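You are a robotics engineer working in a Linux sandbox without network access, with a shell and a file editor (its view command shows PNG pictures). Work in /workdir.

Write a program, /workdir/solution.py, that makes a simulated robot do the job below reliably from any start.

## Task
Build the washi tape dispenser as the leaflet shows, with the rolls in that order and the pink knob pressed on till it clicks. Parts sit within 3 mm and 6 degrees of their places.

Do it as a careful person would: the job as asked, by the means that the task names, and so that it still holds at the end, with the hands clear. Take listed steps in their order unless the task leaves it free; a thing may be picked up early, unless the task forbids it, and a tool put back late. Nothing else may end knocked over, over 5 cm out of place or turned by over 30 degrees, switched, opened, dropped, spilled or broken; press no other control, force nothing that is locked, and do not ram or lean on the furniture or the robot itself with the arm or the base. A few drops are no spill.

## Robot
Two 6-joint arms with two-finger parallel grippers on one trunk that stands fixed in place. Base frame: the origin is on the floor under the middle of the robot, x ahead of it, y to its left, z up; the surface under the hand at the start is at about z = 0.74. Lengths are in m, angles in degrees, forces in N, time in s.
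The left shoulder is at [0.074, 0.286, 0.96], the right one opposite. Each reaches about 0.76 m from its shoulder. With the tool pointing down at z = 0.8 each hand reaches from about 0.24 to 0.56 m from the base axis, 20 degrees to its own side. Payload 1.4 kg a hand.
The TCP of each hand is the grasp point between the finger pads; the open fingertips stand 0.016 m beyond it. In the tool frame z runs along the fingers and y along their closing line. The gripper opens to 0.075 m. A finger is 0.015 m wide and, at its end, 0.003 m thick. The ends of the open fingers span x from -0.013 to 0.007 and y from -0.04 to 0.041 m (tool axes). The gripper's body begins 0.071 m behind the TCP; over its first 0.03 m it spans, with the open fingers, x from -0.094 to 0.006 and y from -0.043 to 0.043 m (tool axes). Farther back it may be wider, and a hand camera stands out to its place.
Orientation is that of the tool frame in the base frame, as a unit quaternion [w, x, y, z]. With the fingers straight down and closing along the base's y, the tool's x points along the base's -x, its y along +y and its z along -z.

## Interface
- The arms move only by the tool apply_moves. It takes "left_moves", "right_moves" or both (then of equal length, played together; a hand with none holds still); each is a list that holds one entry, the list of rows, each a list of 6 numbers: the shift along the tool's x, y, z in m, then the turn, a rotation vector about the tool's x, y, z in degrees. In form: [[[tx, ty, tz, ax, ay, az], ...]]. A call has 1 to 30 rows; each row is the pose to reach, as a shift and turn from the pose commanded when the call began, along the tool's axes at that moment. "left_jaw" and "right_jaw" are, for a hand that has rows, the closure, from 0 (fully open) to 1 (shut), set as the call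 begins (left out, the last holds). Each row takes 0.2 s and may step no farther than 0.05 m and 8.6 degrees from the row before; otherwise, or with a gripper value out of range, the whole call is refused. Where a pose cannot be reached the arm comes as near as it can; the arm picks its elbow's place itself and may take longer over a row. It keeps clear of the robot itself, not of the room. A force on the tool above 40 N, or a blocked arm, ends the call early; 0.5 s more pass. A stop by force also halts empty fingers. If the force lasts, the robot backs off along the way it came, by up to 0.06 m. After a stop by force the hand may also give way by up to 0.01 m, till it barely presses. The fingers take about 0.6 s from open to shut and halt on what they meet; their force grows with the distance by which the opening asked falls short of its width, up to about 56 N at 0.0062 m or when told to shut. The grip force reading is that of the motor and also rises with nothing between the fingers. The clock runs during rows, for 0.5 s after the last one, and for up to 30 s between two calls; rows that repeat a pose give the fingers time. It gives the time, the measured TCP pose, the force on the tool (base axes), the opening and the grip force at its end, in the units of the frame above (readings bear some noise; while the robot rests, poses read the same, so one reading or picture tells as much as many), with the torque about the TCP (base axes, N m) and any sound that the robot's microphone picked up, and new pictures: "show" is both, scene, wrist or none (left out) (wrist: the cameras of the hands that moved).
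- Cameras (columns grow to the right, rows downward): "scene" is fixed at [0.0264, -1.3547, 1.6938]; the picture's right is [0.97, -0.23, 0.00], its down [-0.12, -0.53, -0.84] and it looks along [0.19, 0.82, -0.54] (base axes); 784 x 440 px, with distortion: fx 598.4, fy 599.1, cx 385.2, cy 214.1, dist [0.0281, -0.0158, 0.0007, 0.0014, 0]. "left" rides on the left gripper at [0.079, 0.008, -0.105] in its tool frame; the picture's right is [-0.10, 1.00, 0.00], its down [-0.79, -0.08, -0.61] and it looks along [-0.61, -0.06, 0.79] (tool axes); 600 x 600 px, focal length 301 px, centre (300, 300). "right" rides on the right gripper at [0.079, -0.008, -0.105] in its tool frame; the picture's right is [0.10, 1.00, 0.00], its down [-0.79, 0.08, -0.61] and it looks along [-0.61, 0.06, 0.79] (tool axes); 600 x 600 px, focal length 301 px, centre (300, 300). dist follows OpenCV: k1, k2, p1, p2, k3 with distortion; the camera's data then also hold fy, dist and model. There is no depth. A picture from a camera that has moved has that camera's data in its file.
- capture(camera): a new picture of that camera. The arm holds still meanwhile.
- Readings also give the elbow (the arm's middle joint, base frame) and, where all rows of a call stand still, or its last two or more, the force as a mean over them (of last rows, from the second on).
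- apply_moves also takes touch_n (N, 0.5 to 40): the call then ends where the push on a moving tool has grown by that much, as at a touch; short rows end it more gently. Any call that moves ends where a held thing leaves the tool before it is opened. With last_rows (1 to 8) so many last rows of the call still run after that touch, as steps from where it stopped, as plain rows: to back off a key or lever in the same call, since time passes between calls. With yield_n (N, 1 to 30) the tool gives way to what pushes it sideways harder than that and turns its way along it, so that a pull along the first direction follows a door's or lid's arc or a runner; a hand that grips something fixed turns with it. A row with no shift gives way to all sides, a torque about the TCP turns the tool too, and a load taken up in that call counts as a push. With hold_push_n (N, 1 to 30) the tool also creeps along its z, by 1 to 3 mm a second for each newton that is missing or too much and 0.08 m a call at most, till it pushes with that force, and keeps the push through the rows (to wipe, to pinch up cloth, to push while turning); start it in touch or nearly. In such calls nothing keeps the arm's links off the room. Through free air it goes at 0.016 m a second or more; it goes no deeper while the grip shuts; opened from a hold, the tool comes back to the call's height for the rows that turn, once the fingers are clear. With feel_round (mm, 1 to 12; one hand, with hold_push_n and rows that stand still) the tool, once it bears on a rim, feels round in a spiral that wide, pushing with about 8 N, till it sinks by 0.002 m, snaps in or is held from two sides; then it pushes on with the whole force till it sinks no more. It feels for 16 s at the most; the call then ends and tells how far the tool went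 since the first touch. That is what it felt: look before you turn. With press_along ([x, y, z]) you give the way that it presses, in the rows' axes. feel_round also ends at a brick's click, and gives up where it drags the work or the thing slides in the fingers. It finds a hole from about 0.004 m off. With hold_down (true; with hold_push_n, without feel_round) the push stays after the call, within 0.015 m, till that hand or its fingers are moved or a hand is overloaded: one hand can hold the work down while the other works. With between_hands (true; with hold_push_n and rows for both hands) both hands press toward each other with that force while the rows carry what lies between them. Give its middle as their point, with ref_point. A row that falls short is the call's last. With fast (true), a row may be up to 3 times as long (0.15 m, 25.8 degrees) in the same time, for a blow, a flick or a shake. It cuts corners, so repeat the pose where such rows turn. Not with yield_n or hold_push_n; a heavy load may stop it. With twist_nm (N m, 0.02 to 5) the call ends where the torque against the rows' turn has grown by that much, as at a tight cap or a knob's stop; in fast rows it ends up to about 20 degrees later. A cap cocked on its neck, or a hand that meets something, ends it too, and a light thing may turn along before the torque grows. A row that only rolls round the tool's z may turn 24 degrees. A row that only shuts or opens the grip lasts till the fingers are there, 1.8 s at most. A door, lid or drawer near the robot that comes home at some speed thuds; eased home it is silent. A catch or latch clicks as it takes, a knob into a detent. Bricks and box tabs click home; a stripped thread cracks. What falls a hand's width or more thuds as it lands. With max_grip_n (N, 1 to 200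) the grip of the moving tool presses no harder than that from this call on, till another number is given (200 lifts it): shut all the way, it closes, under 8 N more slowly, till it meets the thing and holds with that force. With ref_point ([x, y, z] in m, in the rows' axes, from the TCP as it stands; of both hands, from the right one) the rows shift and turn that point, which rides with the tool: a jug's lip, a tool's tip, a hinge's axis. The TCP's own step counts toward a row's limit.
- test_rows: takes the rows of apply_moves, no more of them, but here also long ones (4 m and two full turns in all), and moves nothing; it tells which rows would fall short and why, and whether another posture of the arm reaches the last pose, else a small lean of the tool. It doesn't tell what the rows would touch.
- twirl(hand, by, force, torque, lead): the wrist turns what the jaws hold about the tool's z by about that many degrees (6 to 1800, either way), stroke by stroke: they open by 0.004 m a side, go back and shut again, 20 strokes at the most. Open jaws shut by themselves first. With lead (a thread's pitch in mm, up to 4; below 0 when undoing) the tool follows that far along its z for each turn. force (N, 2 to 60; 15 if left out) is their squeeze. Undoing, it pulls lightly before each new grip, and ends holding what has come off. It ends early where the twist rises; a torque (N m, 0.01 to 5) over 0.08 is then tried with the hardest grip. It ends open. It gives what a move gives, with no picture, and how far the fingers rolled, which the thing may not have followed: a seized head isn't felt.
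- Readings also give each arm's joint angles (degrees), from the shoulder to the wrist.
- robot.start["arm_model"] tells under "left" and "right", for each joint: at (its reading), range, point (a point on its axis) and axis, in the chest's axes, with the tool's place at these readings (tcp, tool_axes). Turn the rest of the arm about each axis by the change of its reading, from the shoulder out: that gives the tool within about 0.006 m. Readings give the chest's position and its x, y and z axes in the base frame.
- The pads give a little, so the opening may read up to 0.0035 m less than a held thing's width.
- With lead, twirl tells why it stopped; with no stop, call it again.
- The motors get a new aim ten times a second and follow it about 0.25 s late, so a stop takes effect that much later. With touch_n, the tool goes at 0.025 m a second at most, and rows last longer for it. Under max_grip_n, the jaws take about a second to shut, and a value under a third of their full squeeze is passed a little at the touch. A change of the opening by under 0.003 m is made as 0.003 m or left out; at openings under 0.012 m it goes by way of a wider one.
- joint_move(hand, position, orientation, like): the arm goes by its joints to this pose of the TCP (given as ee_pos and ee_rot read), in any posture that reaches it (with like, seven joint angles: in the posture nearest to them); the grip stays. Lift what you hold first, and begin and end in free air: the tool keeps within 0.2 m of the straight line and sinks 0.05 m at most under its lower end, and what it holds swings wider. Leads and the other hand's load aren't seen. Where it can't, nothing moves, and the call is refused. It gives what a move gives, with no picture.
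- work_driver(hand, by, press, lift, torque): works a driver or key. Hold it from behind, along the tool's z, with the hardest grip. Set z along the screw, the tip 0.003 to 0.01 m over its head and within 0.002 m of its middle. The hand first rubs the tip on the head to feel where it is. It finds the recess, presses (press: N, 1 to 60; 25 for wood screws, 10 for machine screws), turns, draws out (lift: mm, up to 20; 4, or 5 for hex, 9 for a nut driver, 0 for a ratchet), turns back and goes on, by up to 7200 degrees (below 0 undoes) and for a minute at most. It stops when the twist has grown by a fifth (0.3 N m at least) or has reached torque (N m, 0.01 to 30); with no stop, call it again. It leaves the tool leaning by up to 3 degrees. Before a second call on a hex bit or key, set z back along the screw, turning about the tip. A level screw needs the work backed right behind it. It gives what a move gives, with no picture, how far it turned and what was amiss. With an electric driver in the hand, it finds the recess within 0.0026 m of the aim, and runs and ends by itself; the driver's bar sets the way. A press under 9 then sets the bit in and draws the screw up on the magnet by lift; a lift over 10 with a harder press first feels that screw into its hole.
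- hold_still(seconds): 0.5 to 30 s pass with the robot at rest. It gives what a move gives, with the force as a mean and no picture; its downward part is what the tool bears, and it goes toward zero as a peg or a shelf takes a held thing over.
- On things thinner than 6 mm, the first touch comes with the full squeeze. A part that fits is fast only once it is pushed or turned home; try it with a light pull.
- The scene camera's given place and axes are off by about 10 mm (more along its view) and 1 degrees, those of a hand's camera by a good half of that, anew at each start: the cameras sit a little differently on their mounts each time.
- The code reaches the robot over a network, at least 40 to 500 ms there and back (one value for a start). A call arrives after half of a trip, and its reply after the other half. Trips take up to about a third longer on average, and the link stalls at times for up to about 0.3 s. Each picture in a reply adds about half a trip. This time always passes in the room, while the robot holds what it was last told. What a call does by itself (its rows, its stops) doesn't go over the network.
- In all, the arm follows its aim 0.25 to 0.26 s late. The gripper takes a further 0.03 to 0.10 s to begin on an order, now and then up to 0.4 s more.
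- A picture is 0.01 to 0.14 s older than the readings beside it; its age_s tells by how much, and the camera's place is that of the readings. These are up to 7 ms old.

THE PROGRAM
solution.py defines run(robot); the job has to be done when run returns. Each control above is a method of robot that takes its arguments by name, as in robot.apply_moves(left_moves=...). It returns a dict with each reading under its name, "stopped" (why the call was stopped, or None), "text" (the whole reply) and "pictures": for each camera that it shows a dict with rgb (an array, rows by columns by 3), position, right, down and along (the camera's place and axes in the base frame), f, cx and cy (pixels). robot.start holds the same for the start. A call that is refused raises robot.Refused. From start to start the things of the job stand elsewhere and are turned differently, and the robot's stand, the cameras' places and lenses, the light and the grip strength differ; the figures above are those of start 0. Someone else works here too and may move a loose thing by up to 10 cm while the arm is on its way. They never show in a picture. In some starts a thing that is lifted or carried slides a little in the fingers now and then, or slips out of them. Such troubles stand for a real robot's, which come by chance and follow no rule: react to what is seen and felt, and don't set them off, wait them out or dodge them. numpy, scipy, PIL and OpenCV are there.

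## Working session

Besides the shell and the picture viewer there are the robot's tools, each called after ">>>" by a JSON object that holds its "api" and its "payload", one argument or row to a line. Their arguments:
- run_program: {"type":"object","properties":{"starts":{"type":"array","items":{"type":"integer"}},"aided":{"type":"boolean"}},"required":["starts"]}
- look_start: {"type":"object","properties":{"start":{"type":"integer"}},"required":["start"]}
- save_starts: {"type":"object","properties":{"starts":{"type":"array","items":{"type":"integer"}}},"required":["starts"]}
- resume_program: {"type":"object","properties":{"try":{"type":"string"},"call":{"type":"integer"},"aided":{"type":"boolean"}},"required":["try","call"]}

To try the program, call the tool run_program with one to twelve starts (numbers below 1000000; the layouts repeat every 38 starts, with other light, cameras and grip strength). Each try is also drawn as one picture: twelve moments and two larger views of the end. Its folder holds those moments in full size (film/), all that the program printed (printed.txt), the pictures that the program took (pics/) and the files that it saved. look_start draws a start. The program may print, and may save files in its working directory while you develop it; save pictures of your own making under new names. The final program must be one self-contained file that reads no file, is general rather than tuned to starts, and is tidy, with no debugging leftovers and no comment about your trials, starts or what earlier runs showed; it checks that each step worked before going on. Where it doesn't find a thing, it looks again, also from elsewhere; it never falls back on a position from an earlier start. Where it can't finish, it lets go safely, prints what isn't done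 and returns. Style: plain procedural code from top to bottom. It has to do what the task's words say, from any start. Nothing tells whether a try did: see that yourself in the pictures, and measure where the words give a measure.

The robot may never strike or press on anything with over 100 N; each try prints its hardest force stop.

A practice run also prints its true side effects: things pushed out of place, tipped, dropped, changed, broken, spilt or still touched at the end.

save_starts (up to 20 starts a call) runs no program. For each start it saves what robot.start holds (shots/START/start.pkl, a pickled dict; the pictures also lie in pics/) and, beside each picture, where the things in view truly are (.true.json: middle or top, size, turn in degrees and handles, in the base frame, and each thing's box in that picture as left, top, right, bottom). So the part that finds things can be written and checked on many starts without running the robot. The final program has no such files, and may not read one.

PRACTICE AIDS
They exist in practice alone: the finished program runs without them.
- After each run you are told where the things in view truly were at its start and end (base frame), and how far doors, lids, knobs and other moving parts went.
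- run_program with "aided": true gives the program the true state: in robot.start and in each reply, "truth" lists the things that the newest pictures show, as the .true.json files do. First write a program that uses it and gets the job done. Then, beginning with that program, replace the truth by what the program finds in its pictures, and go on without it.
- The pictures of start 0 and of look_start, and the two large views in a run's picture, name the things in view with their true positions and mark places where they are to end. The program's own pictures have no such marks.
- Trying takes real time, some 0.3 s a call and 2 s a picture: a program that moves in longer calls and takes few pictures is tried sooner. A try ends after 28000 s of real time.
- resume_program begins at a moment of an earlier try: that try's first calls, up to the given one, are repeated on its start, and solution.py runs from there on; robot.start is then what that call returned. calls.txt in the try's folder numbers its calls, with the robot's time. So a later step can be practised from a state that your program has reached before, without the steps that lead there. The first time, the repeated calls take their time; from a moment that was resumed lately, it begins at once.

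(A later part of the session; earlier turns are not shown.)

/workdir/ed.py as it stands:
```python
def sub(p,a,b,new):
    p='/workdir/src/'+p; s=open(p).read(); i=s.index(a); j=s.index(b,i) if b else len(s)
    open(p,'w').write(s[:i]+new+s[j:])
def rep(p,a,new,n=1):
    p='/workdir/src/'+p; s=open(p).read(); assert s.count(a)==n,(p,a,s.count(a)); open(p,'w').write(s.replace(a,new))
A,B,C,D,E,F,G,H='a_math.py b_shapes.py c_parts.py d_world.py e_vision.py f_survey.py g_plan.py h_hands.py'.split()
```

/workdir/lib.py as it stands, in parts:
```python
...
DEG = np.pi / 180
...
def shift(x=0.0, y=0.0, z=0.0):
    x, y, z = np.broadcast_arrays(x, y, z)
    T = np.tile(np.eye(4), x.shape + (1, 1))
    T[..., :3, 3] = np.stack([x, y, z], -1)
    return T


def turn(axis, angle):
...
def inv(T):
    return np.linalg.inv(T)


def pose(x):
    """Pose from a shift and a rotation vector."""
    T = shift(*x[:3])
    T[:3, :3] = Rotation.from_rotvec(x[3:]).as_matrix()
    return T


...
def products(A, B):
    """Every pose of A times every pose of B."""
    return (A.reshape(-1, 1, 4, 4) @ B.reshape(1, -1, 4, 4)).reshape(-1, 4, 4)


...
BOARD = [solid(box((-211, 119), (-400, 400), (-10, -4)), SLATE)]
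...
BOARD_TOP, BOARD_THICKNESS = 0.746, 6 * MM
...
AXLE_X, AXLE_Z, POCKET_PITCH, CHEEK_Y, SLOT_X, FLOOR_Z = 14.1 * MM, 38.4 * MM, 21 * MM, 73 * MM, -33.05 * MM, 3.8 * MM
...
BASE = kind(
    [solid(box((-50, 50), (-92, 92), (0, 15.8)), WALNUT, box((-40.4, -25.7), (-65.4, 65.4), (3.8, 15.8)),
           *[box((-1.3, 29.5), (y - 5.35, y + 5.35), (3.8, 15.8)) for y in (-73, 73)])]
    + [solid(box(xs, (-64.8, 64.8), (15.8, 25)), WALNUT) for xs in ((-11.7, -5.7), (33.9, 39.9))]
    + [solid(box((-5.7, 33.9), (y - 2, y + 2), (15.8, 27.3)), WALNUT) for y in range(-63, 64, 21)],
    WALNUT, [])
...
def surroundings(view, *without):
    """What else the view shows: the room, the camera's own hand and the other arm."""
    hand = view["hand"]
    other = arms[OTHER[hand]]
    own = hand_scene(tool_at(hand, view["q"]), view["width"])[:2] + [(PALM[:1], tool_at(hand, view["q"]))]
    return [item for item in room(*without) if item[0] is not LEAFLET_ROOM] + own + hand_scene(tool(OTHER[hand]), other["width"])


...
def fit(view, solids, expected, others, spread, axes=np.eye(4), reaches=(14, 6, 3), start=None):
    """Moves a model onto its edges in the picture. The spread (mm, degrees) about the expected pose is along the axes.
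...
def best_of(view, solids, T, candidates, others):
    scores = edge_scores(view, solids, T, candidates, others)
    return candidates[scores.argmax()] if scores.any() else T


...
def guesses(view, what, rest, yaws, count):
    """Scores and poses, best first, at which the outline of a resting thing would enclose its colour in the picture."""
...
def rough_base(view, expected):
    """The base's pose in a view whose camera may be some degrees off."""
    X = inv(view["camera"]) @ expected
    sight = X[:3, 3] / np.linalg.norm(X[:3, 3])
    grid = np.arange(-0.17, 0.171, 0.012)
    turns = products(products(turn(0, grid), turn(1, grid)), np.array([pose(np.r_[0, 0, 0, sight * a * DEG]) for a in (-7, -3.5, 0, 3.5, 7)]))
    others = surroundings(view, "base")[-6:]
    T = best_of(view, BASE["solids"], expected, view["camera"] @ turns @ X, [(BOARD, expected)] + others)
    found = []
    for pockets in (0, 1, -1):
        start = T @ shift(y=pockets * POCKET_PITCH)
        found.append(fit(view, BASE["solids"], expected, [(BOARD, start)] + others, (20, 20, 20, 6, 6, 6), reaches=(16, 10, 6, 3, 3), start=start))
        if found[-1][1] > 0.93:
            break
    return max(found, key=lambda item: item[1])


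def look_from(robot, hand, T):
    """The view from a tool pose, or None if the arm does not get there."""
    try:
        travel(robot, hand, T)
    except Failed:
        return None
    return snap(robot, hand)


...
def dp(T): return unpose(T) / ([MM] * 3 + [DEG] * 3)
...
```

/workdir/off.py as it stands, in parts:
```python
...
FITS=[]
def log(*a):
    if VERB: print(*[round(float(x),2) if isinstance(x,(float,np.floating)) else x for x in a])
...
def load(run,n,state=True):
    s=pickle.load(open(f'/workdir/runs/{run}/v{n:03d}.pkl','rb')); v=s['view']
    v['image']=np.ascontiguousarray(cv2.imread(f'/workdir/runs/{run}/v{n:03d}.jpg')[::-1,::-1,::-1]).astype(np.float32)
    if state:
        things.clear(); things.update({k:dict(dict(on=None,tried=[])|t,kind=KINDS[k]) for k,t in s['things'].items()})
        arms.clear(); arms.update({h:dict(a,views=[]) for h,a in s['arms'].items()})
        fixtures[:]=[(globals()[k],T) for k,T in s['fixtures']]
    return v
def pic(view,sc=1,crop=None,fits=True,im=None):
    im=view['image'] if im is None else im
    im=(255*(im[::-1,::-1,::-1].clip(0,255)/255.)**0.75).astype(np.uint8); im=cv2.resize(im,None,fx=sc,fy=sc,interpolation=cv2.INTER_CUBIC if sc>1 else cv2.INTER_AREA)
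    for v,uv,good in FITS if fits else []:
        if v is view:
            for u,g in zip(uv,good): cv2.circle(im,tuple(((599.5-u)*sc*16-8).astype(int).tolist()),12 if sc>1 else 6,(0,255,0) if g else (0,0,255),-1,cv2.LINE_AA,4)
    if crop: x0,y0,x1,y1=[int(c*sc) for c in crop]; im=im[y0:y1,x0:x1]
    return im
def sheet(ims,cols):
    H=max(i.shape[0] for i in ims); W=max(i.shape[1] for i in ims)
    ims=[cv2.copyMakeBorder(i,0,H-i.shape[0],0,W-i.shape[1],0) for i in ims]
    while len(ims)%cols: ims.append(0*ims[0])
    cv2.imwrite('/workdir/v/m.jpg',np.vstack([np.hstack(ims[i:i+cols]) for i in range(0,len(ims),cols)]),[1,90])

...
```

```bash
cd /workdir; cat src/e_vision.py; cat runs/049_start214/log.txt; cat show.py; python3 show.py 049_start214 4 0.6 0 1 2 3
```

```text
# ---------------------------------------------------------------- seeing

def view_from(picture, hand):
    arm = arms[hand]
    image = cv2.GaussianBlur(picture["rgb"].astype(np.float32), (0, 0), 0.6)
    return dict(image=image, f=picture["f"], centre=np.array([picture["cx"], picture["cy"]]) - 0.5, hand=hand,
                q=arm["q"], width=arm["width"], camera=tool(hand) @ arm["mount"])


def snap(robot, hand):
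    """A view from the hand's camera, taken with the arm at rest."""
    for _ in range(4):
        before = arms[hand]["motors"]
        reply = send(robot, hand, [arms[hand]["aim"]], rest=0, show="wrist")
        if abs(arms[hand]["motors"] - before).max() < 0.4 * DEG:
            break
        log("still moving", (arms[hand]["motors"] - before) / DEG)
    return log_view(view_from(reply["pictures"][hand], hand))


def pixels(view, points):
    """Pixels of points given in the camera's frame."""
    return points[..., :2] / np.maximum(points[..., 2:], MM) * view["f"] + view["centre"]


def rays_through(view, uv):
    rays = np.c_[(uv - view["centre"]) / view["f"], np.ones(len(uv))] @ view["camera"][:3, :3].T
    return rays / np.linalg.norm(rays, axis=1, keepdims=True)


def in_picture(view, uv, border=0):
    return ((uv >= border) & (uv <= np.array(view["image"].shape[1::-1]) - 1 - border)).all(-1)


def sample(image, uv):
    uv = np.clip(np.rint(uv), 0, np.array(image.shape[1::-1]) - 1).astype(int)
    return image[uv[..., 1], uv[..., 0]]


def surroundings(view, *without):
    """What else the view shows: the room, the camera's own hand and the other arm."""
    hand = view["hand"]
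    other = arms[OTHER[hand]]
    own = hand_scene(tool_at(hand, view["q"]), view["width"])[:2] + [(PALM[:1], tool_at(hand, view["q"]))]
    return [item for item in room(*without) if item[0] is not LEAFLET_ROOM] + own + hand_scene(tool(OTHER[hand]), other["width"])


def edges(view, solids, T, others, gap=2 * MM):
    """Points on the edges that should show, their normals in the picture and the step of log colour across them."""
    X, eye = inv(view["camera"]) @ T, view["camera"][:3, 3]
    points, tangents = outline(solids, gap, inv(X)[:3, 3])
    seen = carry(X, points)
    uv = pixels(view, seen)
    along = pixels(view, carry(X, points + 0.1 * MM * tangents)) - uv
    length = np.linalg.norm(along, axis=1)
    spaced = np.diff(np.floor(np.cumsum(np.minimum(length * gap / (0.1 * MM) / 2, 1)) + 0.5), prepend=0) > 0
    keep = spaced & (seen[:, 2] > 0.03) & in_picture(view, uv, 4) & (length * seen[:, 2] > 0.02 * MM * view["f"])
    points, seen, uv, normals = points[keep], seen[keep], uv[keep], along[keep, ::-1] * [-1, 1] / length[keep, None]
    scene = [(solids, T)] + others
    keep = cast(scene, eye, rays_through(view, uv))[0] > np.linalg.norm(seen, axis=1) - MM
    points, uv, normals = points[keep], uv[keep], normals[keep]
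    beside = uv + np.array([-3, -0.75, 0.75, 3])[:, None, None] * normals
    rays = rays_through(view, beside.reshape(-1, 2))
    depth, colour, owner = cast(scene, eye, rays)
    x, y, z = carry(inv(tool_at(view["hand"], view["q"])), eye + rays * np.minimum(depth, 1)[:, None]).T
    colour -= 1.3 * ((owner == 0) & (view["width"] < 0.02) & (abs(y) < 0.01) & (abs(x + 0.04) < 0.03) & (abs(z) < 0.025))[:, None]
    steps = np.diff(colour.reshape(4, -1, 3), axis=0)
    size = np.linalg.norm(steps, axis=2)
    keep = (size[1] > 0.25) & (size[[0, 2]].max(0) < 0.5 * size[1]) & (owner.reshape(4, -1)[1:3] == 0).any(0)
    return points[keep], normals[keep], steps[1, keep]


def edge_hits(view, uv, normals, steps, reach):
    """Along each normal: where the picture has steps of the expected kind, and how strong they are."""
    offsets = np.arange(-reach - 1, reach + 2.0)
    profile = 0
    for aside in (-1.5, 0, 1.5):
        line = (uv + aside * normals[:, ::-1] * [1, -1])[:, None] + offsets[:, None] * normals[:, None]
        profile += cv2.remap(view["image"], line.astype(np.float32), None, cv2.INTER_LINEAR, borderMode=cv2.BORDER_REPLICATE) / 3
    level = cv2.blur(profile, (9, 1), borderType=cv2.BORDER_REPLICATE)[:, 1:-1] if reach > 5 else profile.mean(1, keepdims=True)
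    change = (profile[:, 2:] - profile[:, :-2]) / (level + 8)
    wanted = steps - 0.8 * steps.mean(1, keepdims=True)
    wanted /= np.linalg.norm(wanted, axis=1, keepdims=True)
    size = np.linalg.norm(change, axis=2)
    strength = np.sqrt(np.maximum(np.einsum("nlc,nc->nl", change, wanted), 0) * size)
    a, b, c = strength[:, :-2], strength[:, 1:-1], strength[:, 2:]
    peak = (b > a) & (b >= c) & (b > 0.06) & (b > 0.45 * size[:, 1:-1])
    return (offsets[2:-2] + peak * 0.5 * (a - c) / np.minimum(a - 2 * b + c, -1e-6),
            np.minimum(peak * b / (0.35 * np.linalg.norm(steps, axis=1, keepdims=True)), 1))


def fit(view, solids, expected, others, spread, axes=np.eye(4), reaches=(14, 6, 3), start=None):
    """Moves a model onto its edges in the picture. The spread (mm, degrees) about the expected pose is along the axes.

    Returns the pose and the share of its edges that were found.
    """
    turned = np.kron(np.eye(2), axes[:3, :3].T @ expected[:3, :3])
    prior = turned.T @ np.diag((np.array(spread) * ([MM] * 3 + [DEG] * 3)) ** -2.0) @ turned
    T = expected if start is None else start
    to_camera = inv(view["camera"])
    for reach in reaches:
        points, normals, steps = edges(view, solids, T, others)
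        if len(points) < 10:
            return expected, 0.0
        uv = pixels(view, carry(to_camera @ T, points))
        places, strengths = edge_hits(view, uv, normals, steps, reach)
        each = np.arange(len(points))
        for width in np.geomspace(0.7 * reach, max(1, reach / 6), 6):
            X = to_camera @ T
            seen = carry(X, points)
            misses = places - ((pixels(view, seen) - uv) * normals).sum(1, keepdims=True)
            scores = strengths / (1 + (misses / width) ** 2) ** 2
            best = scores.argmax(1)
            miss, weight = misses[each, best], scores[each, best] / width**2
            pull = np.c_[normals, -(normals * seen[:, :2]).sum(1) / seen[:, 2]] * view["f"] / seen[:, 2:] @ X[:3, :3]
            J = np.c_[pull, np.cross(points, pull)]
            T = T @ pose(np.linalg.solve(J.T @ (J * weight[:, None]) + prior, J.T @ (weight * miss) - prior @ unpose(inv(expected) @ T)))
    good = (abs(miss) < 1.2) & (strengths[each, best] > 0.2)
    log_fit(view, T, points, good)
    return T, float(good.mean())


def edge_scores(view, solids, T, candidates, others):
    """For many poses near T, how well the model's edges lie on the picture's."""
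    level = np.log(cv2.GaussianBlur(view["image"], (0, 0), 2.4) + 10)
    slopes = np.stack([cv2.Sobel(level, -1, 1, 0), cv2.Sobel(level, -1, 0, 1)], -1).reshape(*level.shape[:2], 6) / 8
    points, normals, steps = edges(view, solids, T, others, 5 * MM)
    wanted = (steps[:, :, None] * normals[:, None]).reshape(-1, 6) / np.linalg.norm(steps, axis=1, keepdims=True)
    return np.concatenate([np.clip((sample(slopes, pixels(view, carry(batch, points))) * wanted).sum(2), 0, 0.07).sum(1)
                           for batch in np.array_split(inv(view["camera"]) @ candidates, len(candidates) // 500 + 1)])


def best_of(view, solids, T, candidates, others):
    scores = edge_scores(view, solids, T, candidates, others)
    return candidates[scores.argmax()] if scores.any() else T


def levels(view):
    """The picture's log colours, with its colour cast taken out by the board's known colour."""
    if "levels" not in view:
        level = np.log(view["image"] + 5)
        uv = np.mgrid[10:600:20, 10:600:20].reshape(2, -1).T
        bare = abs(cast(surroundings(view), view["camera"][:3, 3], rays_through(view, uv))[1] - np.log(SLATE)).max(1) < 0.01
        if bare.sum() > 40:
            off = np.median(sample(level, uv[bare]) - np.log(np.array(SLATE) + 5), 0)
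            level -= np.clip(off - off.mean(), -0.1, 0.1).astype(np.float32)
        view["levels"] = level
    return view["levels"]


def likeness(view, colour, shade=0.0):
    """For each pixel, from 0 to 1, how well it suits this colour; shade lets darker pixels pass."""
    if (colour, shade) not in view:
        own = np.log(np.array(colour, np.float32) + 5)
        strength = np.linalg.norm(own - own.mean())
        hue = (own - own.mean()) / strength
        difference = levels(view) - own
        brightness = difference.mean(2)
        along, across = difference @ hue, difference @ np.cross(hue, np.ones(3, np.float32) / 3**0.5)
        tint = (along / max(0.16, 0.42 * strength)) ** 2 + (across / 0.17) ** 2
        darkest = {WHITE: -0.85, WOOD: -1.6}.get(colour, -1.3) - shade
        view[colour, shade] = (brightness > darkest) * (brightness < (0.3 if colour == WALNUT else 0.6)) / (1 + tint**3)
    return view[colour, shade]


def coloured(view, what, T, others):
    """The share of the thing that is in sight, and how well that part has its colour."""
    uv = pixels(view, carry(inv(view["camera"]) @ T, what["inner"][:150]))
    rays = rays_through(view, uv)
    _, colour, owner = cast([(what["solids"], T)] + others, view["camera"][:3, 3], rays)
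    tint = colour - np.log(what["colour"])
    seen = in_picture(view, uv) & (owner == 0)
    own = seen & (np.ptp(tint, axis=1) < 0.01)
    if own.sum() < 6:
        return seen.mean(), 0.0
    return seen.mean(), np.average(sample(likeness(view, what["colour"], 0.6), uv[own]), weights=np.exp(3 * tint[own, 0]))


def guesses(view, what, rest, yaws, count):
    """Scores and poses, best first, at which the outline of a resting thing would enclose its colour in the picture."""
    match, eye = likeness(view, what["colour"]), view["camera"][:3, 3]
    size = what["inner"].std(0).max()
    stride = 3 if size < 0.04 else 4
    near = cv2.blur(match, (9, 9)) > 0.2
    if what["hollow"]:
        near = cv2.morphologyEx(near.astype(np.uint8), cv2.MORPH_CLOSE, np.ones((91, 91), np.uint8)) > 0
    uv = np.argwhere(cv2.dilate(near.astype(np.uint8), np.ones((11, 11), np.uint8))[::stride, ::stride])[:, ::-1] * stride
    rays = rays_through(view, uv)
    rays = rays[rays[:, 2] < -0.25]
    spots = eye + rays * ((rest[2, 3] - eye[2]) / rays[:, 2:])
    spots += rays * (-BOARD_THICKNESS / rays[:, 2] * ~on_board(spots, 8 * MM))[:, None]
    spots = spots[may_lie(what, spots, eye)]
    spots = spots[::len(spots) // 4000 + 1]
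    heights = what["inner"] @ rest[2, :3]
    probes = what["inner"][heights > (np.percentile(heights, 75) if what["hollow"] or what["colour"] == WHITE else -1)][:60]
    around = np.array([np.cos(np.arange(16) * np.pi / 8), np.sin(np.arange(16) * np.pi / 8)])
    corners = np.vstack([body["corners"] for body in what["solids"]])
    to_camera, found, chosen = inv(view["camera"]), [], []
    centres = carry(to_camera, spots)[:, None]
    for turned in rz(yaws) @ rest:
        R = to_camera[:3, :3] @ turned[:3, :3]
        score = sample(match, pixels(view, centres + probes @ R.T)).mean(1)
        likely = np.flatnonzero(score > 0.4)
        rim = pixels(view, centres[likely] + corners @ R.T)
        ring = np.take_along_axis(rim, (rim @ around).argmax(1)[..., None], 1) + 3.5 * around.T
        score = score[likely] - 0.8 * np.where(in_picture(view, ring), sample(match, ring), 0.5).mean(1)
        found += [(score[k], shift(*(spots[likely[k]] - turned[:3, 3])) @ turned) for k in np.argsort(-score)[:30]]
    for score, T in sorted(found, key=lambda item: -item[0]):
        if score > 0.35 and len(chosen) < count and all(np.linalg.norm((T - U)[:3, 3]) > 2 * size for _, U in chosen):
            chosen.append((score, T))
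    return chosen


def on_board(spots, margin=0.0):
    """Whether these points are over the board; all are, as long as its place is not known."""
    boards = [T for solids, T in fixtures if solids is BOARD]
    return outside(BOARD[0], carry(inv(boards[0]), spots) * [1, 1, 0] - [0, 0, 7 * MM]) < margin if boards else spots[:, 0] > 0


def may_lie(what, spots, eye):
    """Whether a thing may be seen at these points: not behind the leaflet, and on the board if it looks like the table."""
    x, y = spots[:, 0], spots[:, 1]
    if what is BASE:
        return (x > 0.3) & (x < 0.72) & (abs(y) < 0.35)
    if what["colour"] == WOOD:
        return on_board(spots, 5 * MM)
    far = np.linalg.norm(spots - eye, axis=1)
    hidden = cast([item for item in fixtures if item[0] is LEAFLET_ROOM], eye, (spots - eye) / far[:, None])[0] < far
    return (x > 0.15) & (x < 0.85) & (abs(y) < 0.7) & ~hidden


def turned_round(view, name, T):
    """The knob and the lying bar look much the same either way round. Returns the other way's pose if that is the true one."""
    X = inv(view["camera"]) @ T
    eye, t = inv(X)[:3, 3], np.arange(24) * 15 * DEG
    if name == "knob" and abs(eye[1]) > 0.25 * np.linalg.norm(eye):
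        rings = [np.c_[r * np.cos(t), np.full(24, 8.75 * np.sign(eye[1])), r * np.sin(t)] * MM for r in (1.5, 8)]
        middle, around = [np.median(sample(view["image"], pixels(view, carry(X, ring))).sum(1)) for ring in rings]
        if (middle < 0.78 * around) == (eye[1] < 0):
            return T @ rz(180)
    if name == "bar" and T[2, 2] < 0.7:
        (_, share), (other, other_share) = [fit(view, LYING_BAR, U, surroundings(view, name), (2, 2, 1, 2, 2, 2), reaches=(5, 3))
                                            for U in (T, T @ shift(z=5.5 * MM) @ rx(180))]
        log("ridge", share, other_share)
        if other_share > share + 0.08:
            return other
    return None
[6 9s 7r] VIEW 0 left
[6 9s 7r] first base view 0.67
[8 12s 10r] VIEW 1 left
[8 12s 11r] first base view 0.75
[10 16s 13r] VIEW 2 left
[10 16s 14r] first base view 0.62
[12 20s 17r] VIEW 3 left
[12 20s 17r] first base view 0.12
[12 20s 17r] GAVE UP the dispenser's base is not in sight
import sys,pickle,cv2,numpy as np,os
# show.py run cols scale n[:x0,y0,x1,y1] ...
run,cols,sc=sys.argv[1],int(sys.argv[2]),float(sys.argv[3]); ims=[]
for a in sys.argv[4:]:
    n,*c=a.split(':'); raw=n.endswith('r'); n=int(n.rstrip('r')); im=cv2.imread(f'runs/{run}/v{n:03d}.jpg'); im=(255*(im/255.)**0.75).astype(np.uint8)
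    im=cv2.resize(im,None,fx=sc,fy=sc,interpolation=cv2.INTER_CUBIC if sc>1 else cv2.INTER_AREA)
    if os.path.exists(f'runs/{run}/v{n:03d}.fit') and not raw:
        f=open(f'runs/{run}/v{n:03d}.fit','rb')
        while True:
            try: uv,good=pickle.load(f)
            except EOFError: break
            for u,g in zip(uv,good): cv2.circle(im,tuple(((599.5-u)*sc*16-8).astype(int).tolist()),12 if sc>1 else 6,(0,255,0) if g else (0,0,255),-1,cv2.LINE_AA,4)
    if c:
        x0,y0,x1,y1=[int(int(v)*sc) for v in c[0].split(',')]; im=im[y0:y1,x0:x1].copy()
    cv2.putText(im,str(n),(4,18),0,0.6,(255,255,0),2); ims.append(im)
H=max(i.shape[0] for i in ims); W=max(i.shape[1] for i in ims)
ims=[cv2.copyMakeBorder(i,0,H-i.shape[0],0,W-i.shape[1],0) for i in ims]
while len(ims)%cols: ims.append(0*ims[0])
cv2.imwrite('v/m.jpg',np.vstack([np.hstack(ims[i:i+cols]) for i in range(0,len(ims),cols)]),[1,90])
```

View /workdir/v/m.jpg

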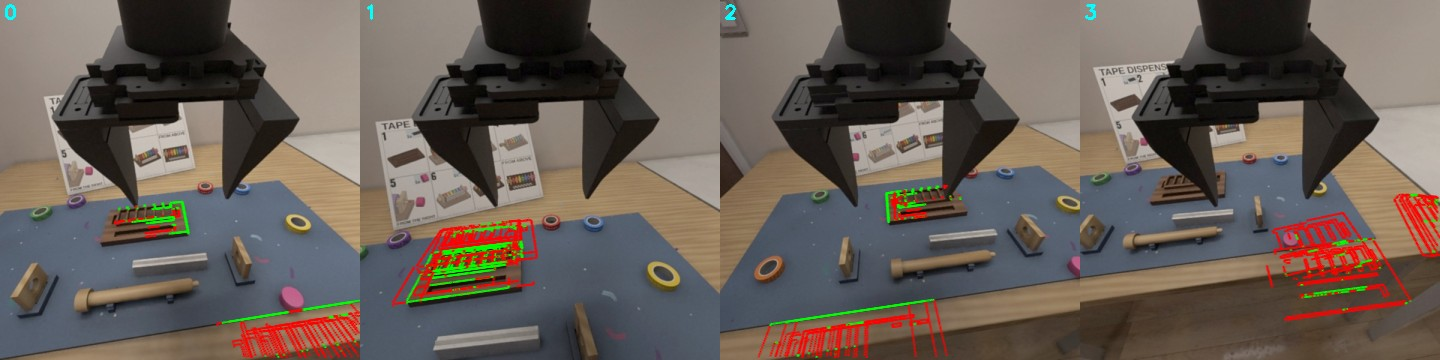

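```bash
cd /workdir; cat > t1.py <<'E'
exec(open('/workdir/off.py').read())
ims=[]
for n in range(4):
    v=load('049_start214',n)
    TB=shift(0.576,0.13,BOARD_TOP)
    gs=guesses(v,BASE,shift(z=BOARD_TOP),range(-10,11,5),2)
    print(n,[(round(s,2),dp(T)) for s,T in gs])
    for s,T in gs[:1]:
        FITS.clear(); U,sh=rough_base(v,T); print('  rough',sh,dp(U))
        FITS[:]=FITS[-1:]
    FITS.clear(); U,sh=rough_base(v,TB); print('  from truth',sh,dp(U))
    FITS.clear(); U,sh=fit(v,BASE['solids'],U,[(BOARD,U)]+surroundings(v,'base')[-6:],(40,40,40,8,8,8),reaches=(16,10,6,3,3)); print('  again',sh,dp(U))
    ims.append(pic(v,2,crop=(100,270,450,520)))
sheet(ims,2)
E
python3 t1.py; grep -h "first base view" runs/04[09]_*/log.txt runs/037_*/log.txt | awk '{print $NF}' | sort -n | tr '\n' ' '
```

```text
0 [(np.float32(0.82), array([566.91, 103.11, 746.  ,   0.  ,   0.  ,  10.  ])), (np.float32(0.64), array([324.99, -40.59, 746.  ,   0.  ,   0.  ,   5.  ]))]
  rough 0.7222222222222222 [578.99 127.05 722.76  -0.78   1.49   1.41]
  from truth 0.8142493638676844 [580.35 126.86 721.32  -1.19   1.32   1.08]
  again 0.9794007490636704 [581.46 127.05 720.49  -1.16   1.07   1.25]
1 [(np.float32(0.83), array([564.82, 111.58, 746.  ,   0.  ,   0.  ,  -5.  ])), (np.float32(0.8), array([ 600.82, -343.2 ,  746.  ,    0.  ,    0.  ,   10.  ]))]
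  rough 0.6983002832861189 [581.59 146.73 724.6   -1.5    1.37   0.87]
  from truth 0.8960096735187424 [581.78 125.67 725.14  -1.72   1.57   0.7 ]
  again 0.9966517857142857 [583.29 126.46 723.47  -1.31   1.28   0.99]
2 [(np.float32(0.82), array([561.76, 124.02, 746.  ,   0.  ,   0.  ,  -5.  ])), (np.float32(0.74), array([313.63, 109.28, 746.  ,   0.  ,   0.  ,   0.  ]))]
  rough 0.6285714285714286 [583.33 123.96 724.87  -2.08   2.12   0.43]
  from truth 0.7153846153846154 [583.52 123.77 724.93  -2.53   1.22   0.56]
  again 0.9722863741339491 [584.55 123.53 724.01  -2.56   0.61   0.51]
3 [(np.float32(0.7), array([ 302.56, -147.6 ,  746.  ,    0.  ,    0.  ,    0.  ])), (np.float32(0.69), array([ 531.03, -343.65,  746.  ,    0.  ,    0.  ,   -5.  ]))]
  rough 0.15299026425591097 [ 359.09 -103.79  743.02  -10.15    3.31   -5.54]
  from truth 0.8718861209964412 [569.73 130.11 718.08  -0.29   2.67   1.76]
  again 0.89272030651341 [575.84 134.16 712.61  -0.67   1.87   1.4 ]
0.12 0.25 0.62 0.63 0.67 0.75 0.78 0.82 0.83 0.87 0.87 0.88 0.9 0.9 0.92 0.93 0.94 0.95 0.95 0.95 0.96 0.97 0.97 0.97 0.98 0.98 0.98 0.98 0.98 0.98 0.99 0.99 0.99 0.99 0.99 0.99 0.99 0.99 0.99 0.99 0.99 0.99 0.99 0.99 0.99 1.0 1.0 1.0 1.0 1.0 1.0 1.0 1.0 1.0 1.0 1.0 1.0 1.0 1.0 1.0 1.0 1.0 1.0 1.0 1.0 1.0 1.0 1.0 1.0 1.0 1.0 1.0 1.0 1.0 1.0 1.0 1.0 
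```

View /workdir/v/m.jpg

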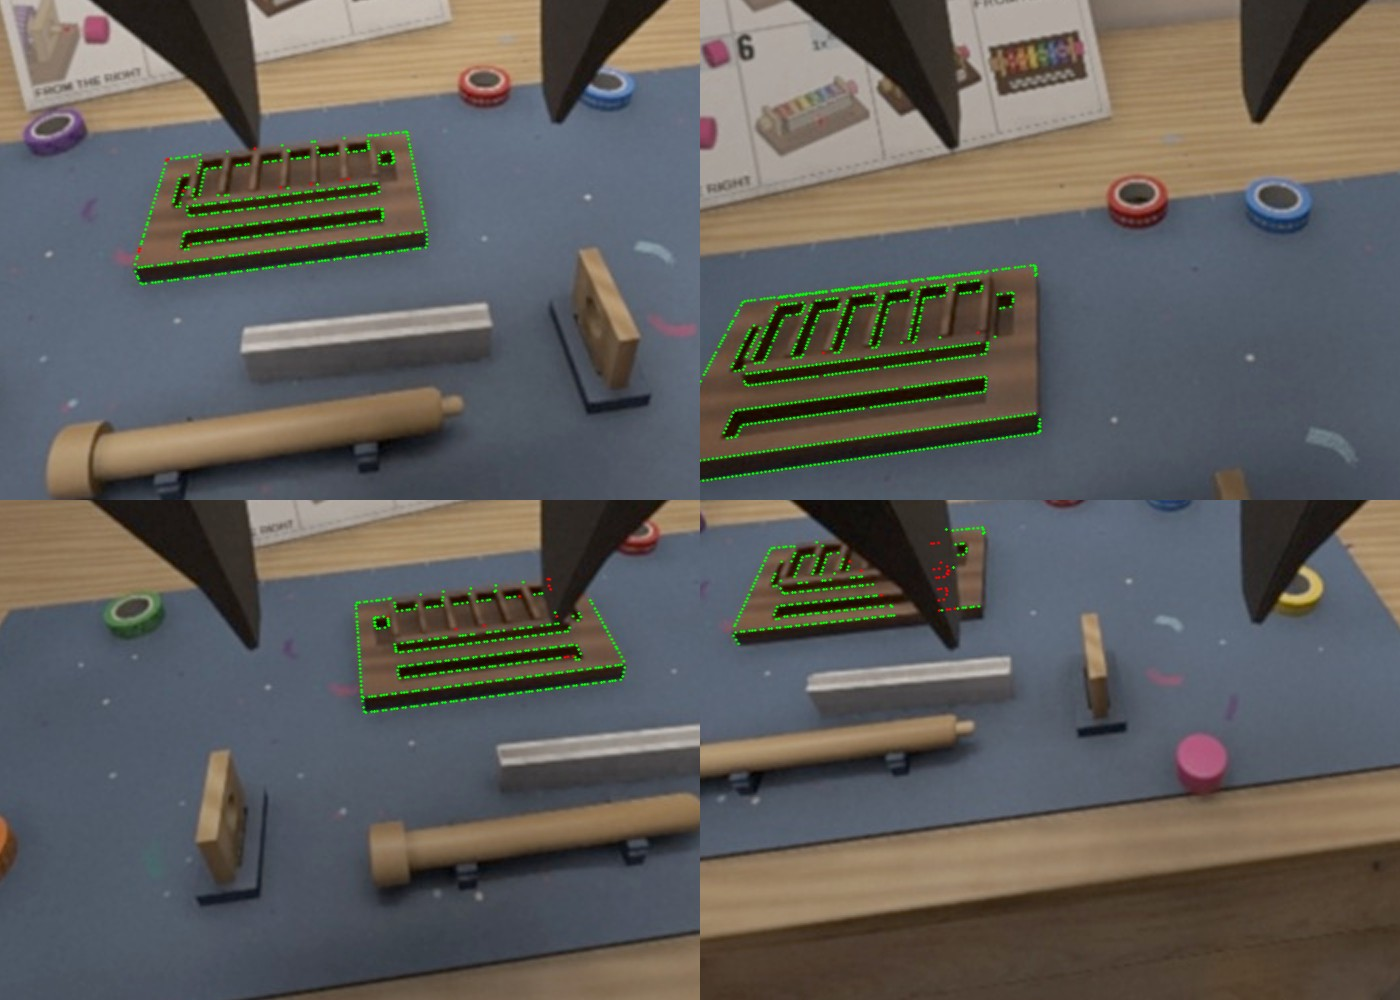

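```bash
cd /workdir; cat > t1.py <<'E'
exec(open('/workdir/off.py').read())
import glob,re,time
old=rough_base
def new(view, expected):
    X = inv(view["camera"]) @ expected
    sight = X[:3, 3] / np.linalg.norm(X[:3, 3])
    grid = np.arange(-0.17, 0.171, 0.012)
    turns = products(products(turn(0, grid), turn(1, grid)), np.array([pose(np.r_[0, 0, 0, sight * a * DEG]) for a in (-7, -3.5, 0, 3.5, 7)]))
    others = surroundings(view, "base")[-6:]
    ranges = shift(*np.outer(X[:3, 3], (-0.12, -0.06, 0, 0.06, 0.12))) @ X
    T = best_of(view, BASE["solids"], expected, view["camera"] @ products(turns, ranges), [(BOARD, expected)] + others)
    best = T, 0
    for pockets in (0, 0, 1, -1):
        start = best[0] @ shift(y=pockets * POCKET_PITCH)
        best = max(best, fit(view, BASE["solids"], start, [(BOARD, start)] + others, (30, 30, 30, 6, 6, 6), reaches=(16, 10, 6, 3, 3)), key=lambda item: item[1])
        if best[1] > 0.93:
            break
    return best
rng=np.random.default_rng(1)
res=[]
for d in sorted(glob.glob('runs/04[09]_*'))[int(sys.argv[1])::2]:
    L=open(d+'/log.txt').read().split('\n')
    ns=[int(L[i-1].split()[-2]) for i,l in enumerate(L) if 'first base view' in l]
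    for n in ns:
        v=load(d.split('/')[1],n)
        if '214' not in d: v['camera']=shift(*rng.normal(0,[.008,.008,.016]))@v['camera']@pose(np.r_[0,0,0,rng.normal(0,1.5*DEG,3)])
        gs=guesses(v,BASE,shift(z=BOARD_TOP),range(-10,11,5),2)
        out=[]
        for f in (old,new):
            t=time.time(); r=max([f(v,T) for _,T in gs],key=lambda i:i[1],default=(np.eye(4),0)); out+=[r[1],time.time()-t]
        res.append(out)
        if min(out[0],out[2])<0.85: print(d,n,np.array(out))
res=np.array(res); print(len(res),(res[:,[0,2]]>0.8).sum(0),res.mean(0))
E
export OMP_NUM_THREADS=1 OPENBLAS_NUM_THREADS=1; python3 t1.py 0 > o0.txt & python3 t1.py 1 > o1.txt; wait; cat o0.txt o1.txt
```

```text
runs/040_start160 0 [0.85 0.32 0.97 0.55]
runs/040_start163 0 [0.76 0.35 1.   0.63]
runs/040_start163 10 [0.77 0.4  0.98 0.68]
runs/040_start170 0 [0.56 0.33 0.99 0.61]
runs/040_start170 10 [0.77 0.31 1.   0.61]
runs/049_start214 0 [0.72 0.52 0.96 0.99]
runs/049_start214 1 [0.7  0.59 1.   1.04]
runs/049_start214 2 [0.63 0.52 0.97 1.05]
runs/049_start214 3 [0.31 0.64 0.31 1.52]
runs/049_start219 0 [0.5  0.49 0.95 1.05]
runs/049_start221 0 [0.82 0.32 1.   0.61]
runs/049_start221 10 [0.   0.21 1.   0.61]
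runs/049_start221 11 [0.39 0.46 0.36 1.13]
27 [16 25] [0.8  0.32 0.93 0.74]
runs/040_start161 0 [0.57 0.32 0.98 0.66]
runs/040_start173 10 [0.79 0.34 1.   0.67]
runs/049_start218 0 [0.73 0.32 1.   0.55]
runs/049_start224 0 [0.37 0.33 0.39 0.87]
runs/049_start224 1 [0.51 0.54 0.99 1.14]
25 [20 24] [0.88 0.31 0.96 0.73]
```

```bash
cd /workdir; grep -n "calibrated\|mount\|base view" runs/049_start221/log.txt | tail -22 | cut -c1-110 | grep -v "base view" | tail -3; awk '/STATE/{n++} n>=9' runs/049_start221/log.txt | grep -v "measure\|still moving\|VIEW\|agreed" | cut -c1-170 | head -90
```

```text
50:[42 82s 77r] calibrated 0.47 [497.64 -68.48 746.  ]
51:[42 82s 77r] mount right 1.0 [-0.55  2.2  -7.43  0.37  0.01 -0.33]
52:[42 82s 78r] calibrated 0.48 [497.65 -68.34 746.  ]
[261 540s 575r] STATE 261
[261 540s 576r] plan dowel left 1 0.09 1.55 None
[266 551s 584r] at grasp [ 0.55 -0.31  0.46  0.11  0.15 -0.22]
[267 553s 586r] width 27.3 28.6
[270 560s 594r] grip dowel 0.68 [-0.93 -0.2  -0.68 -0.19  0.75 -0.3 ]
[270 560s 594r] grip wide dowel 0.69 [-1.03 -0.21 -0.54 -0.19  0.77 -0.3 ]
[272 563s 598r] base 0.91 [-2.11  0.58 -0.1   0.11  0.22  0.11]
[272 563s 598r] grip dowel 0.82 [-0.82 -0.04  1.8  -0.07 -0.4  -0.1 ]
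[272 563s 599r] grip wide dowel 0.81 [-1.22 -0.09  2.47 -0.06 -0.47 -0.1 ]
[275 566s 602r] base 0.89 [-0.18  0.03 -0.32  0.07 -0.02 -0.11]
[275 566s 602r] grip dowel 0.86 [-0.15 -0.01  0.18  0.02 -0.01  0.03]
[275 566s 602r] grip wide dowel 0.87 [-0.24 -0.02  0.33  0.01 -0.02  0.02]
[275 566s 602r] dowel at 0.16 [  0.11 159.8   -0.43  -0.01   0.14   0.03] [-0.2  0.7 -1.4]
[277 569s 605r] base 0.96 [ 0.43  3.29  1.05  0.23  0.68 -0.28]
[277 569s 605r] dowel at 0.14 [ -0.57 139.78  -0.15  -0.08  -0.83   0.31] [ 0.1  0.6 -0.6]
[279 571s 610r] base 0.85 [-0.24 -2.38 -0.46 -0.18 -0.39  0.19]
[279 571s 610r] dowel at 0.11 [ -0.36 113.5   -0.49   0.41   0.64  -0.28] [-0.4 -1.   0.7]
[282 575s 615r] base 0.88 [-0.3  -0.51  0.05  0.02 -0.33  0.11]
[282 575s 615r] dowel at 0.11 [ -1.23 111.18  -1.34  -0.35   0.66  -0.09] [ 0.1  0.9 -0.8]
[284 577s 619r] base 0.87 [ 1.15 -0.19  0.17 -0.18 -0.13  0.17]
[284 577s 619r] dowel at 0.08 [-1.13 80.78 -1.08  0.29  0.7  -0.04] [-1.5 -0.2 -0.6]
[286 580s 623r] base 0.9 [-0.25  0.02  0.02 -0.11  0.08 -0.02]
[286 580s 623r] dowel at 0.05 [ 0.24 50.53 -1.09  0.32  0.42 -0.02] [-0.9  0.5 -0.4]
[288 582s 627r] base 0.99 [-0.45 -0.51  0.14 -0.12  0.2  -0.23]
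[288 582s 627r] dowel at 0.03 [ 0.88 26.17 -0.57  0.12 -0.23  0.25] [-0.7 -0.4  0. ]
[290 584s 630r] base 0.99 [0.29 0.34 0.12 0.02 0.03 0.05]
[290 584s 630r] dowel at 0.01 [-0.01 14.74 -1.07  0.32  0.32  0.32] [-0.9  0.1 -0.4]
[292 590s 638r] dowel at 0 [-0.2  -1.17  0.13 -0.12  0.12  0.09] [0.2 0.1 0.5]
[293 590s 639r] peg 2.48 [ 0.96 -1.2  -0.28]
[295 593s 641r] STATE 295
[295 593s 641r] plan knob right 5 0.28 1.61 None
[300 605s 650r] at grasp [0.32 0.4  0.77 0.1  0.2  0.27]
[301 607s 652r] width 27.9 28.5
[304 615s 662r] grip knob 0.96 [ 0.74  0.   -1.42  0.07  0.97 -0.06]
[309 623s 673r] base 0.88 [-0.21 -0.61  0.26 -0.07 -0.41 -0.14]
[314 630s 684r] base 0.96 [ 0.9   0.02 -0.2   0.46  1.23  0.12]
[314 630s 684r] peg 2.94 [ 0.1  -0.14  0.04]
[314 630s 684r] grip knob 0.87 [ 0.24 -0.07 -0.34 -0.02  1.48  0.02]
[314 630s 684r] grip wide knob 0.88 [ 0.34 -0.1  -0.51  0.03  1.85 -0.03]
[317 640s 709r] peck 0 [-0.18 -1.36  1.31] -0.02
[318 643s 715r] push 8 [-0.33 -0.57  1.74] [-2.2 10.7  1.7] [  2.9 -10.2   0.2]
[319 645s 720r] push 12 [-1.12  0.02  1.56] [-1.5 13.   3.6] [ -1.2 -12.3   1.4]
[320 647s 726r] TEXT left ['heard: snap']
[320 647s 726r] TEXT right ['heard: snap']
[326 656s 744r] STATE 326
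[326 656s 747r] plan bar right 21 1.31 2.63 None
[331 671s 759r] FAILED the arm fell short
[334 675s 764r] plan bar right 38 0.51 3.74 None
[338 681s 770r] FAILED out of reach
[341 684s 774r] plan bar right 39 3.86 3.87 None
[346 692s 780r] FAILED the bar is not where it was
[357 708s 806r] plan bar right 38 2.16 3.74 None
[362 720s 816r] FAILED out of reach
[365 723s 821r] plan bar left 0 inf 5.58 [400.   0. 760.   0.   0. 150.]
[365 723s 821r] askew bar right 3.82 14.0 8 0.0 -0.62
[365 723s 821r] askew bar left 3.23 14.0 18 0.0 15.3
[365 723s 821r] askew bar right 2.55 14.0 18 0.0 6.63
[365 723s 821r] askew bar right 1.6 14.0 8 0.0 16.6
[365 723s 821r] askew bar right 1.36 14.0 8 0.0 9.99
[365 723s 821r] askew bar right 1.29 14.0 8 0.0 16.32
[365 723s 821r] askew bar right 1.23 14.0 8 0.0 9.58
[365 723s 821r] askew bar right 1.17 14.0 8 0.0 16.36
[365 723s 821r] askew bar right 1.14 14.0 8 0.0 16.01
[369 729s 827r] FAILED the arm fell short
[372 733s 832r] plan bar left 0 inf 5.58 [400.   0. 760.   0.   0. 150.]
[372 733s 832r] askew bar right 5.32 14.0 8 0.0 -0.62
[372 733s 832r] askew bar left 3.23 14.0 18 0.0 15.3
[372 733s 832r] askew bar right 2.55 14.0 18 0.0 6.63
[372 733s 832r] askew bar right 2.16 14.0 18 0.0 15.67
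[372 733s 832r] askew bar right 1.96 14.0 18 0.0 15.31
[372 733s 832r] askew bar right 1.95 14.0 18 0.0 12.79
[372 733s 832r] askew bar right 1.93 14.0 18 0.0 14.36
[376 739s 837r] FAILED the arm fell short
[379 743s 842r] plan bar left 0 inf 5.58 [400.   0. 760.   0.   0. 150.]
[379 743s 842r] askew bar right 5.32 14.0 8 0.0 -0.62
[379 743s 842r] askew bar left 3.23 14.0 18 0.0 15.3
[379 743s 842r] askew bar right 3.1 14.0 8 0.0 16.6
[379 743s 842r] askew bar right 3.01 14.0 28 0.0 12.32
[379 743s 842r] askew bar right 2.91 14.0 28 0.0 12.91
[379 743s 842r] askew bar right 2.86 14.0 8 0.0 9.99
[379 743s 842r] askew bar right 2.79 14.0 8 0.0 16.32
[379 743s 842r] askew bar right 2.73 14.0 8 0.0 9.58
[379 743s 842r] askew bar right 2.67 14.0 8 0.0 16.36
[379 743s 842r] askew bar right 2.64 14.0 8 0.0 16.01
[379 743s 842r] askew bar left 2.54 14.0 18 0.0 15.32
[379 743s 842r] askew bar left 2.25 14.0 18 0.0 13.44
[383 755s 852r] FAILED the bar is not where it was
[395 776s 873r] plan bar right 21 1.61 2.63 None
[400 788s 883r] FAILED out of reach
[403 790s 888r] plan bar right 23 5.14 5.3 [ 550. -315.  760.    0.    0.   90.]
```

```bash
cd /workdir; python3 - <<'E'
exec(open('/workdir/ed.py').read())
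sub(F,'    T = best_of(view, BASE["solids"], expected, view["camera"] @ turns @ X','def look_from(','''    ranges = shift(*np.outer(X[:3, 3], (-0.12, -0.06, 0, 0.06, 0.12))) @ X
    best = best_of(view, BASE["solids"], expected, view["camera"] @ products(turns, ranges), [(BOARD, expected)] + others), 0
    for pockets in (0, 0, 1, -1):
        start = best[0] @ shift(y=pockets * POCKET_PITCH)
        found = fit(view, BASE["solids"], start, [(BOARD, start)] + others, (30, 30, 30, 6, 6, 6), reaches=(16, 10, 6, 3, 3))
        best = max(best, found, key=lambda item: item[1])
        if best[1] > 0.93:
            break
    return best


''')
E
awk '$1>=326 && $1<=340' runs/049_start221/moves.txt | cut -c1-190; grep -n "VIEW\|FAILED\|leaflet\|spot bar" runs/049_start221/log.txt | awk -F'[][ ]' '$2>=326 || /leaflet|spot/' | cut -c1-90 | head -50;  awk '/STATE 326/{n++} n>=1' runs/049_start221/log.txt | grep  "base \|FAILED\|plan" | cut -c1-120 | tail -22
```

```text
326 left -31.55 35.07 106.25 1.15 -12.63 -63.54 0.0 -0.26 -0.38 0.39 -0.18 0.14 -0.2 0.1 0.4 -0.02 0.0 0.0 504.9 33.98 827.61 35.5 0.1
327 left 32.87 8.95 97.38 73.61 0.1 -32.52 0.2 -0.23 -0.61 0.53 0.12 -0.03 0.3 -0.7 -0.5 0.0 -0.05 0.01 291.87 479.44 973.19 35.5 0.1
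328 right -2.89 57.71 75.89 56.14 48.85 -89.11 0.14 -0.6 0.18 0.04 -0.08 0.02 0.6 -0.3 -0.6 0.01 -0.03 -0.03 513.82 -164.4 827.25 27.9 0.1
329 right 11.7 72.28 30.62 63.31 43.16 66.42 0.19 0.61 2.01 -0.29 -0.14 -0.2 -4.6 -0.5 -0.6 0.0 -0.03 -0.01 612.68 -96.65 829.92 27.9 0.1
330 right 11.7 72.94 31.17 63.76 43.17 66.31 0.19 -0.05 1.46 -0.75 -0.15 -0.09 -4.1 -0.7 -0.5 0.01 0.0 0.01 607.29 -97.82 820.02 27.9 0.1
334 right 9.03 69.42 30.98 68.6 43.92 69.86 -0.25 1.09 -1.54 1.27 0.27 -0.11 -5.1 0.1 -0.2 0.01 0.03 0.01 607.65 -121.05 852.03 27.9 0.0
335 right 8.87 69.72 30.47 68.96 44.03 69.88 -0.09 0.8 -1.03 0.91 0.16 -0.13 -1.2 0.6 -0.3 -0.01 -0.02 -0.01 607.95 -122.31 851.78 27.9 0.1
336 right 4.25 67.44 43.31 61.22 49.48 74.44 -0.05 1.83 -1.76 1.59 0.5 0.25 0.0 0.2 -0.7 -0.05 0.02 0.0 605.01 -155.21 821.65 27.9 0.1
337 right 4.31 68.55 43.65 61.82 49.52 74.43 -0.11 0.72 -2.09 0.99 0.47 0.25 -3.5 1.0 0.1 -0.02 -0.03 0.03 598.49 -155.75 809.31 27.9 0.2
338 right 4.28 68.35 43.52 61.5 49.61 74.33 -0.07 0.91 -1.97 1.31 0.37 0.35 -2.4 -0.1 -0.1 -0.02 -0.01 0.0 600.57 -155.31 812.05 27.9 0.0
56:[48 92s 88r] leaflet [ 150. -110.   -6.    0.    0.   -4.]
83:[48 92s 122r] spot bar [604.19 -90.24 759.31]
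390:[331 671s 759r] FAILED the arm fell short
392:[338 681s 770r] VIEW 90 right
394:[338 681s 770r] FAILED out of reach
397:[346 692s 780r] VIEW 91 right
399:[346 692s 780r] FAILED the bar is not where it was
401:[355 704s 799r] VIEW 92 right
402:[357 708s 803r] VIEW 93 right
417:[362 720s 816r] VIEW 94 right
419:[362 720s 816r] FAILED out of reach
430:[369 729s 827r] FAILED the arm fell short
439:[376 739s 837r] FAILED the arm fell short
453:[383 755s 851r] VIEW 95 left
455:[383 755s 852r] FAILED the bar is not where it was
456:[390 768s 862r] VIEW 96 right
457:[392 771s 865r] VIEW 97 right
459:[395 776s 870r] VIEW 98 right
478:[400 788s 883r] VIEW 99 right
480:[400 788s 883r] FAILED out of reach
482:[407 796s 892r] FAILED the arm fell short
485:[413 805s 902r] VIEW 100 right
487:[413 805s 902r] FAILED the bar is not where it was
488:[421 816s 918r] VIEW 101 right
489:[423 820s 921r] VIEW 102 right
503:[427 832s 933r] FAILED the arm fell short
505:[433 840s 947r] FAILED the arm fell short
508:[441 851s 957r] VIEW 103 right
511:[444 854s 960r] VIEW 104 right
514:[448 858s 963r] VIEW 105 right
518:[456 874s 982r] VIEW 106 right
522:[462 883s 991r] VIEW 107 right
524:[464 885s 993r] VIEW 108 right
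528:[469 896s 1005r] VIEW 109 right
531:[472 900s 1011r] VIEW 110 right
536:[474 906s 1020r] VIEW 111 right
542:[477 909s 1025r] VIEW 112 right
[372 733s 832r] plan bar left 0 inf 5.58 [400.   0. 760.   0.   0. 150.]
[376 739s 837r] FAILED the arm fell short
[379 743s 842r] plan bar left 0 inf 5.58 [400.   0. 760.   0.   0. 150.]
[383 755s 852r] FAILED the bar is not where it was
[395 776s 873r] plan bar right 21 1.61 2.63 None
[400 788s 883r] FAILED out of reach
[403 790s 888r] plan bar right 23 5.14 5.3 [ 550. -315.  760.    0.    0.   90.]
[407 796s 892r] FAILED the arm fell short
[409 796s 896r] plan bar right 31 4.68 5.86 [385. 255. 760.   0.   0. 120.]
[413 805s 902r] FAILED the bar is not where it was
[423 820s 925r] plan bar right 37 2.51 3.76 None
[427 832s 933r] FAILED the arm fell short
[429 832s 938r] plan bar right 22 1.88 4.51 [ 550. -315.  760.    0.    0.   90.]
[433 840s 947r] FAILED the arm fell short
[436 843s 951r] plan bar right 30 1.37 5.11 [ 550. -315.  760.    0.    0.   90.]
[459 878s 987r] plan bar right 19 0.05 1.1 None
[472 900s 1011r] base 0.58 [-0.51  0.9  -0.95 -0.35 -0.89  0.06]
[472 900s 1012r] base wide 0.58 [-0.51  0.9  -0.96 -0.35 -0.9   0.06]
[474 906s 1020r] base 0.58 [-0.19  0.39 -0.13 -0.17 -0.13  0.04]
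[474 906s 1020r] base wide 0.55 [-0.17  0.42 -0.33 -0.19 -0.6  -0.04]
[477 909s 1025r] base 0.73 [ 0.07  0.27  0.3   0.2  -0.27 -0.06]
[477 909s 1025r] base wide 0.72 [ 0.07  0.28  0.3   0.21 -0.26 -0.07]
```

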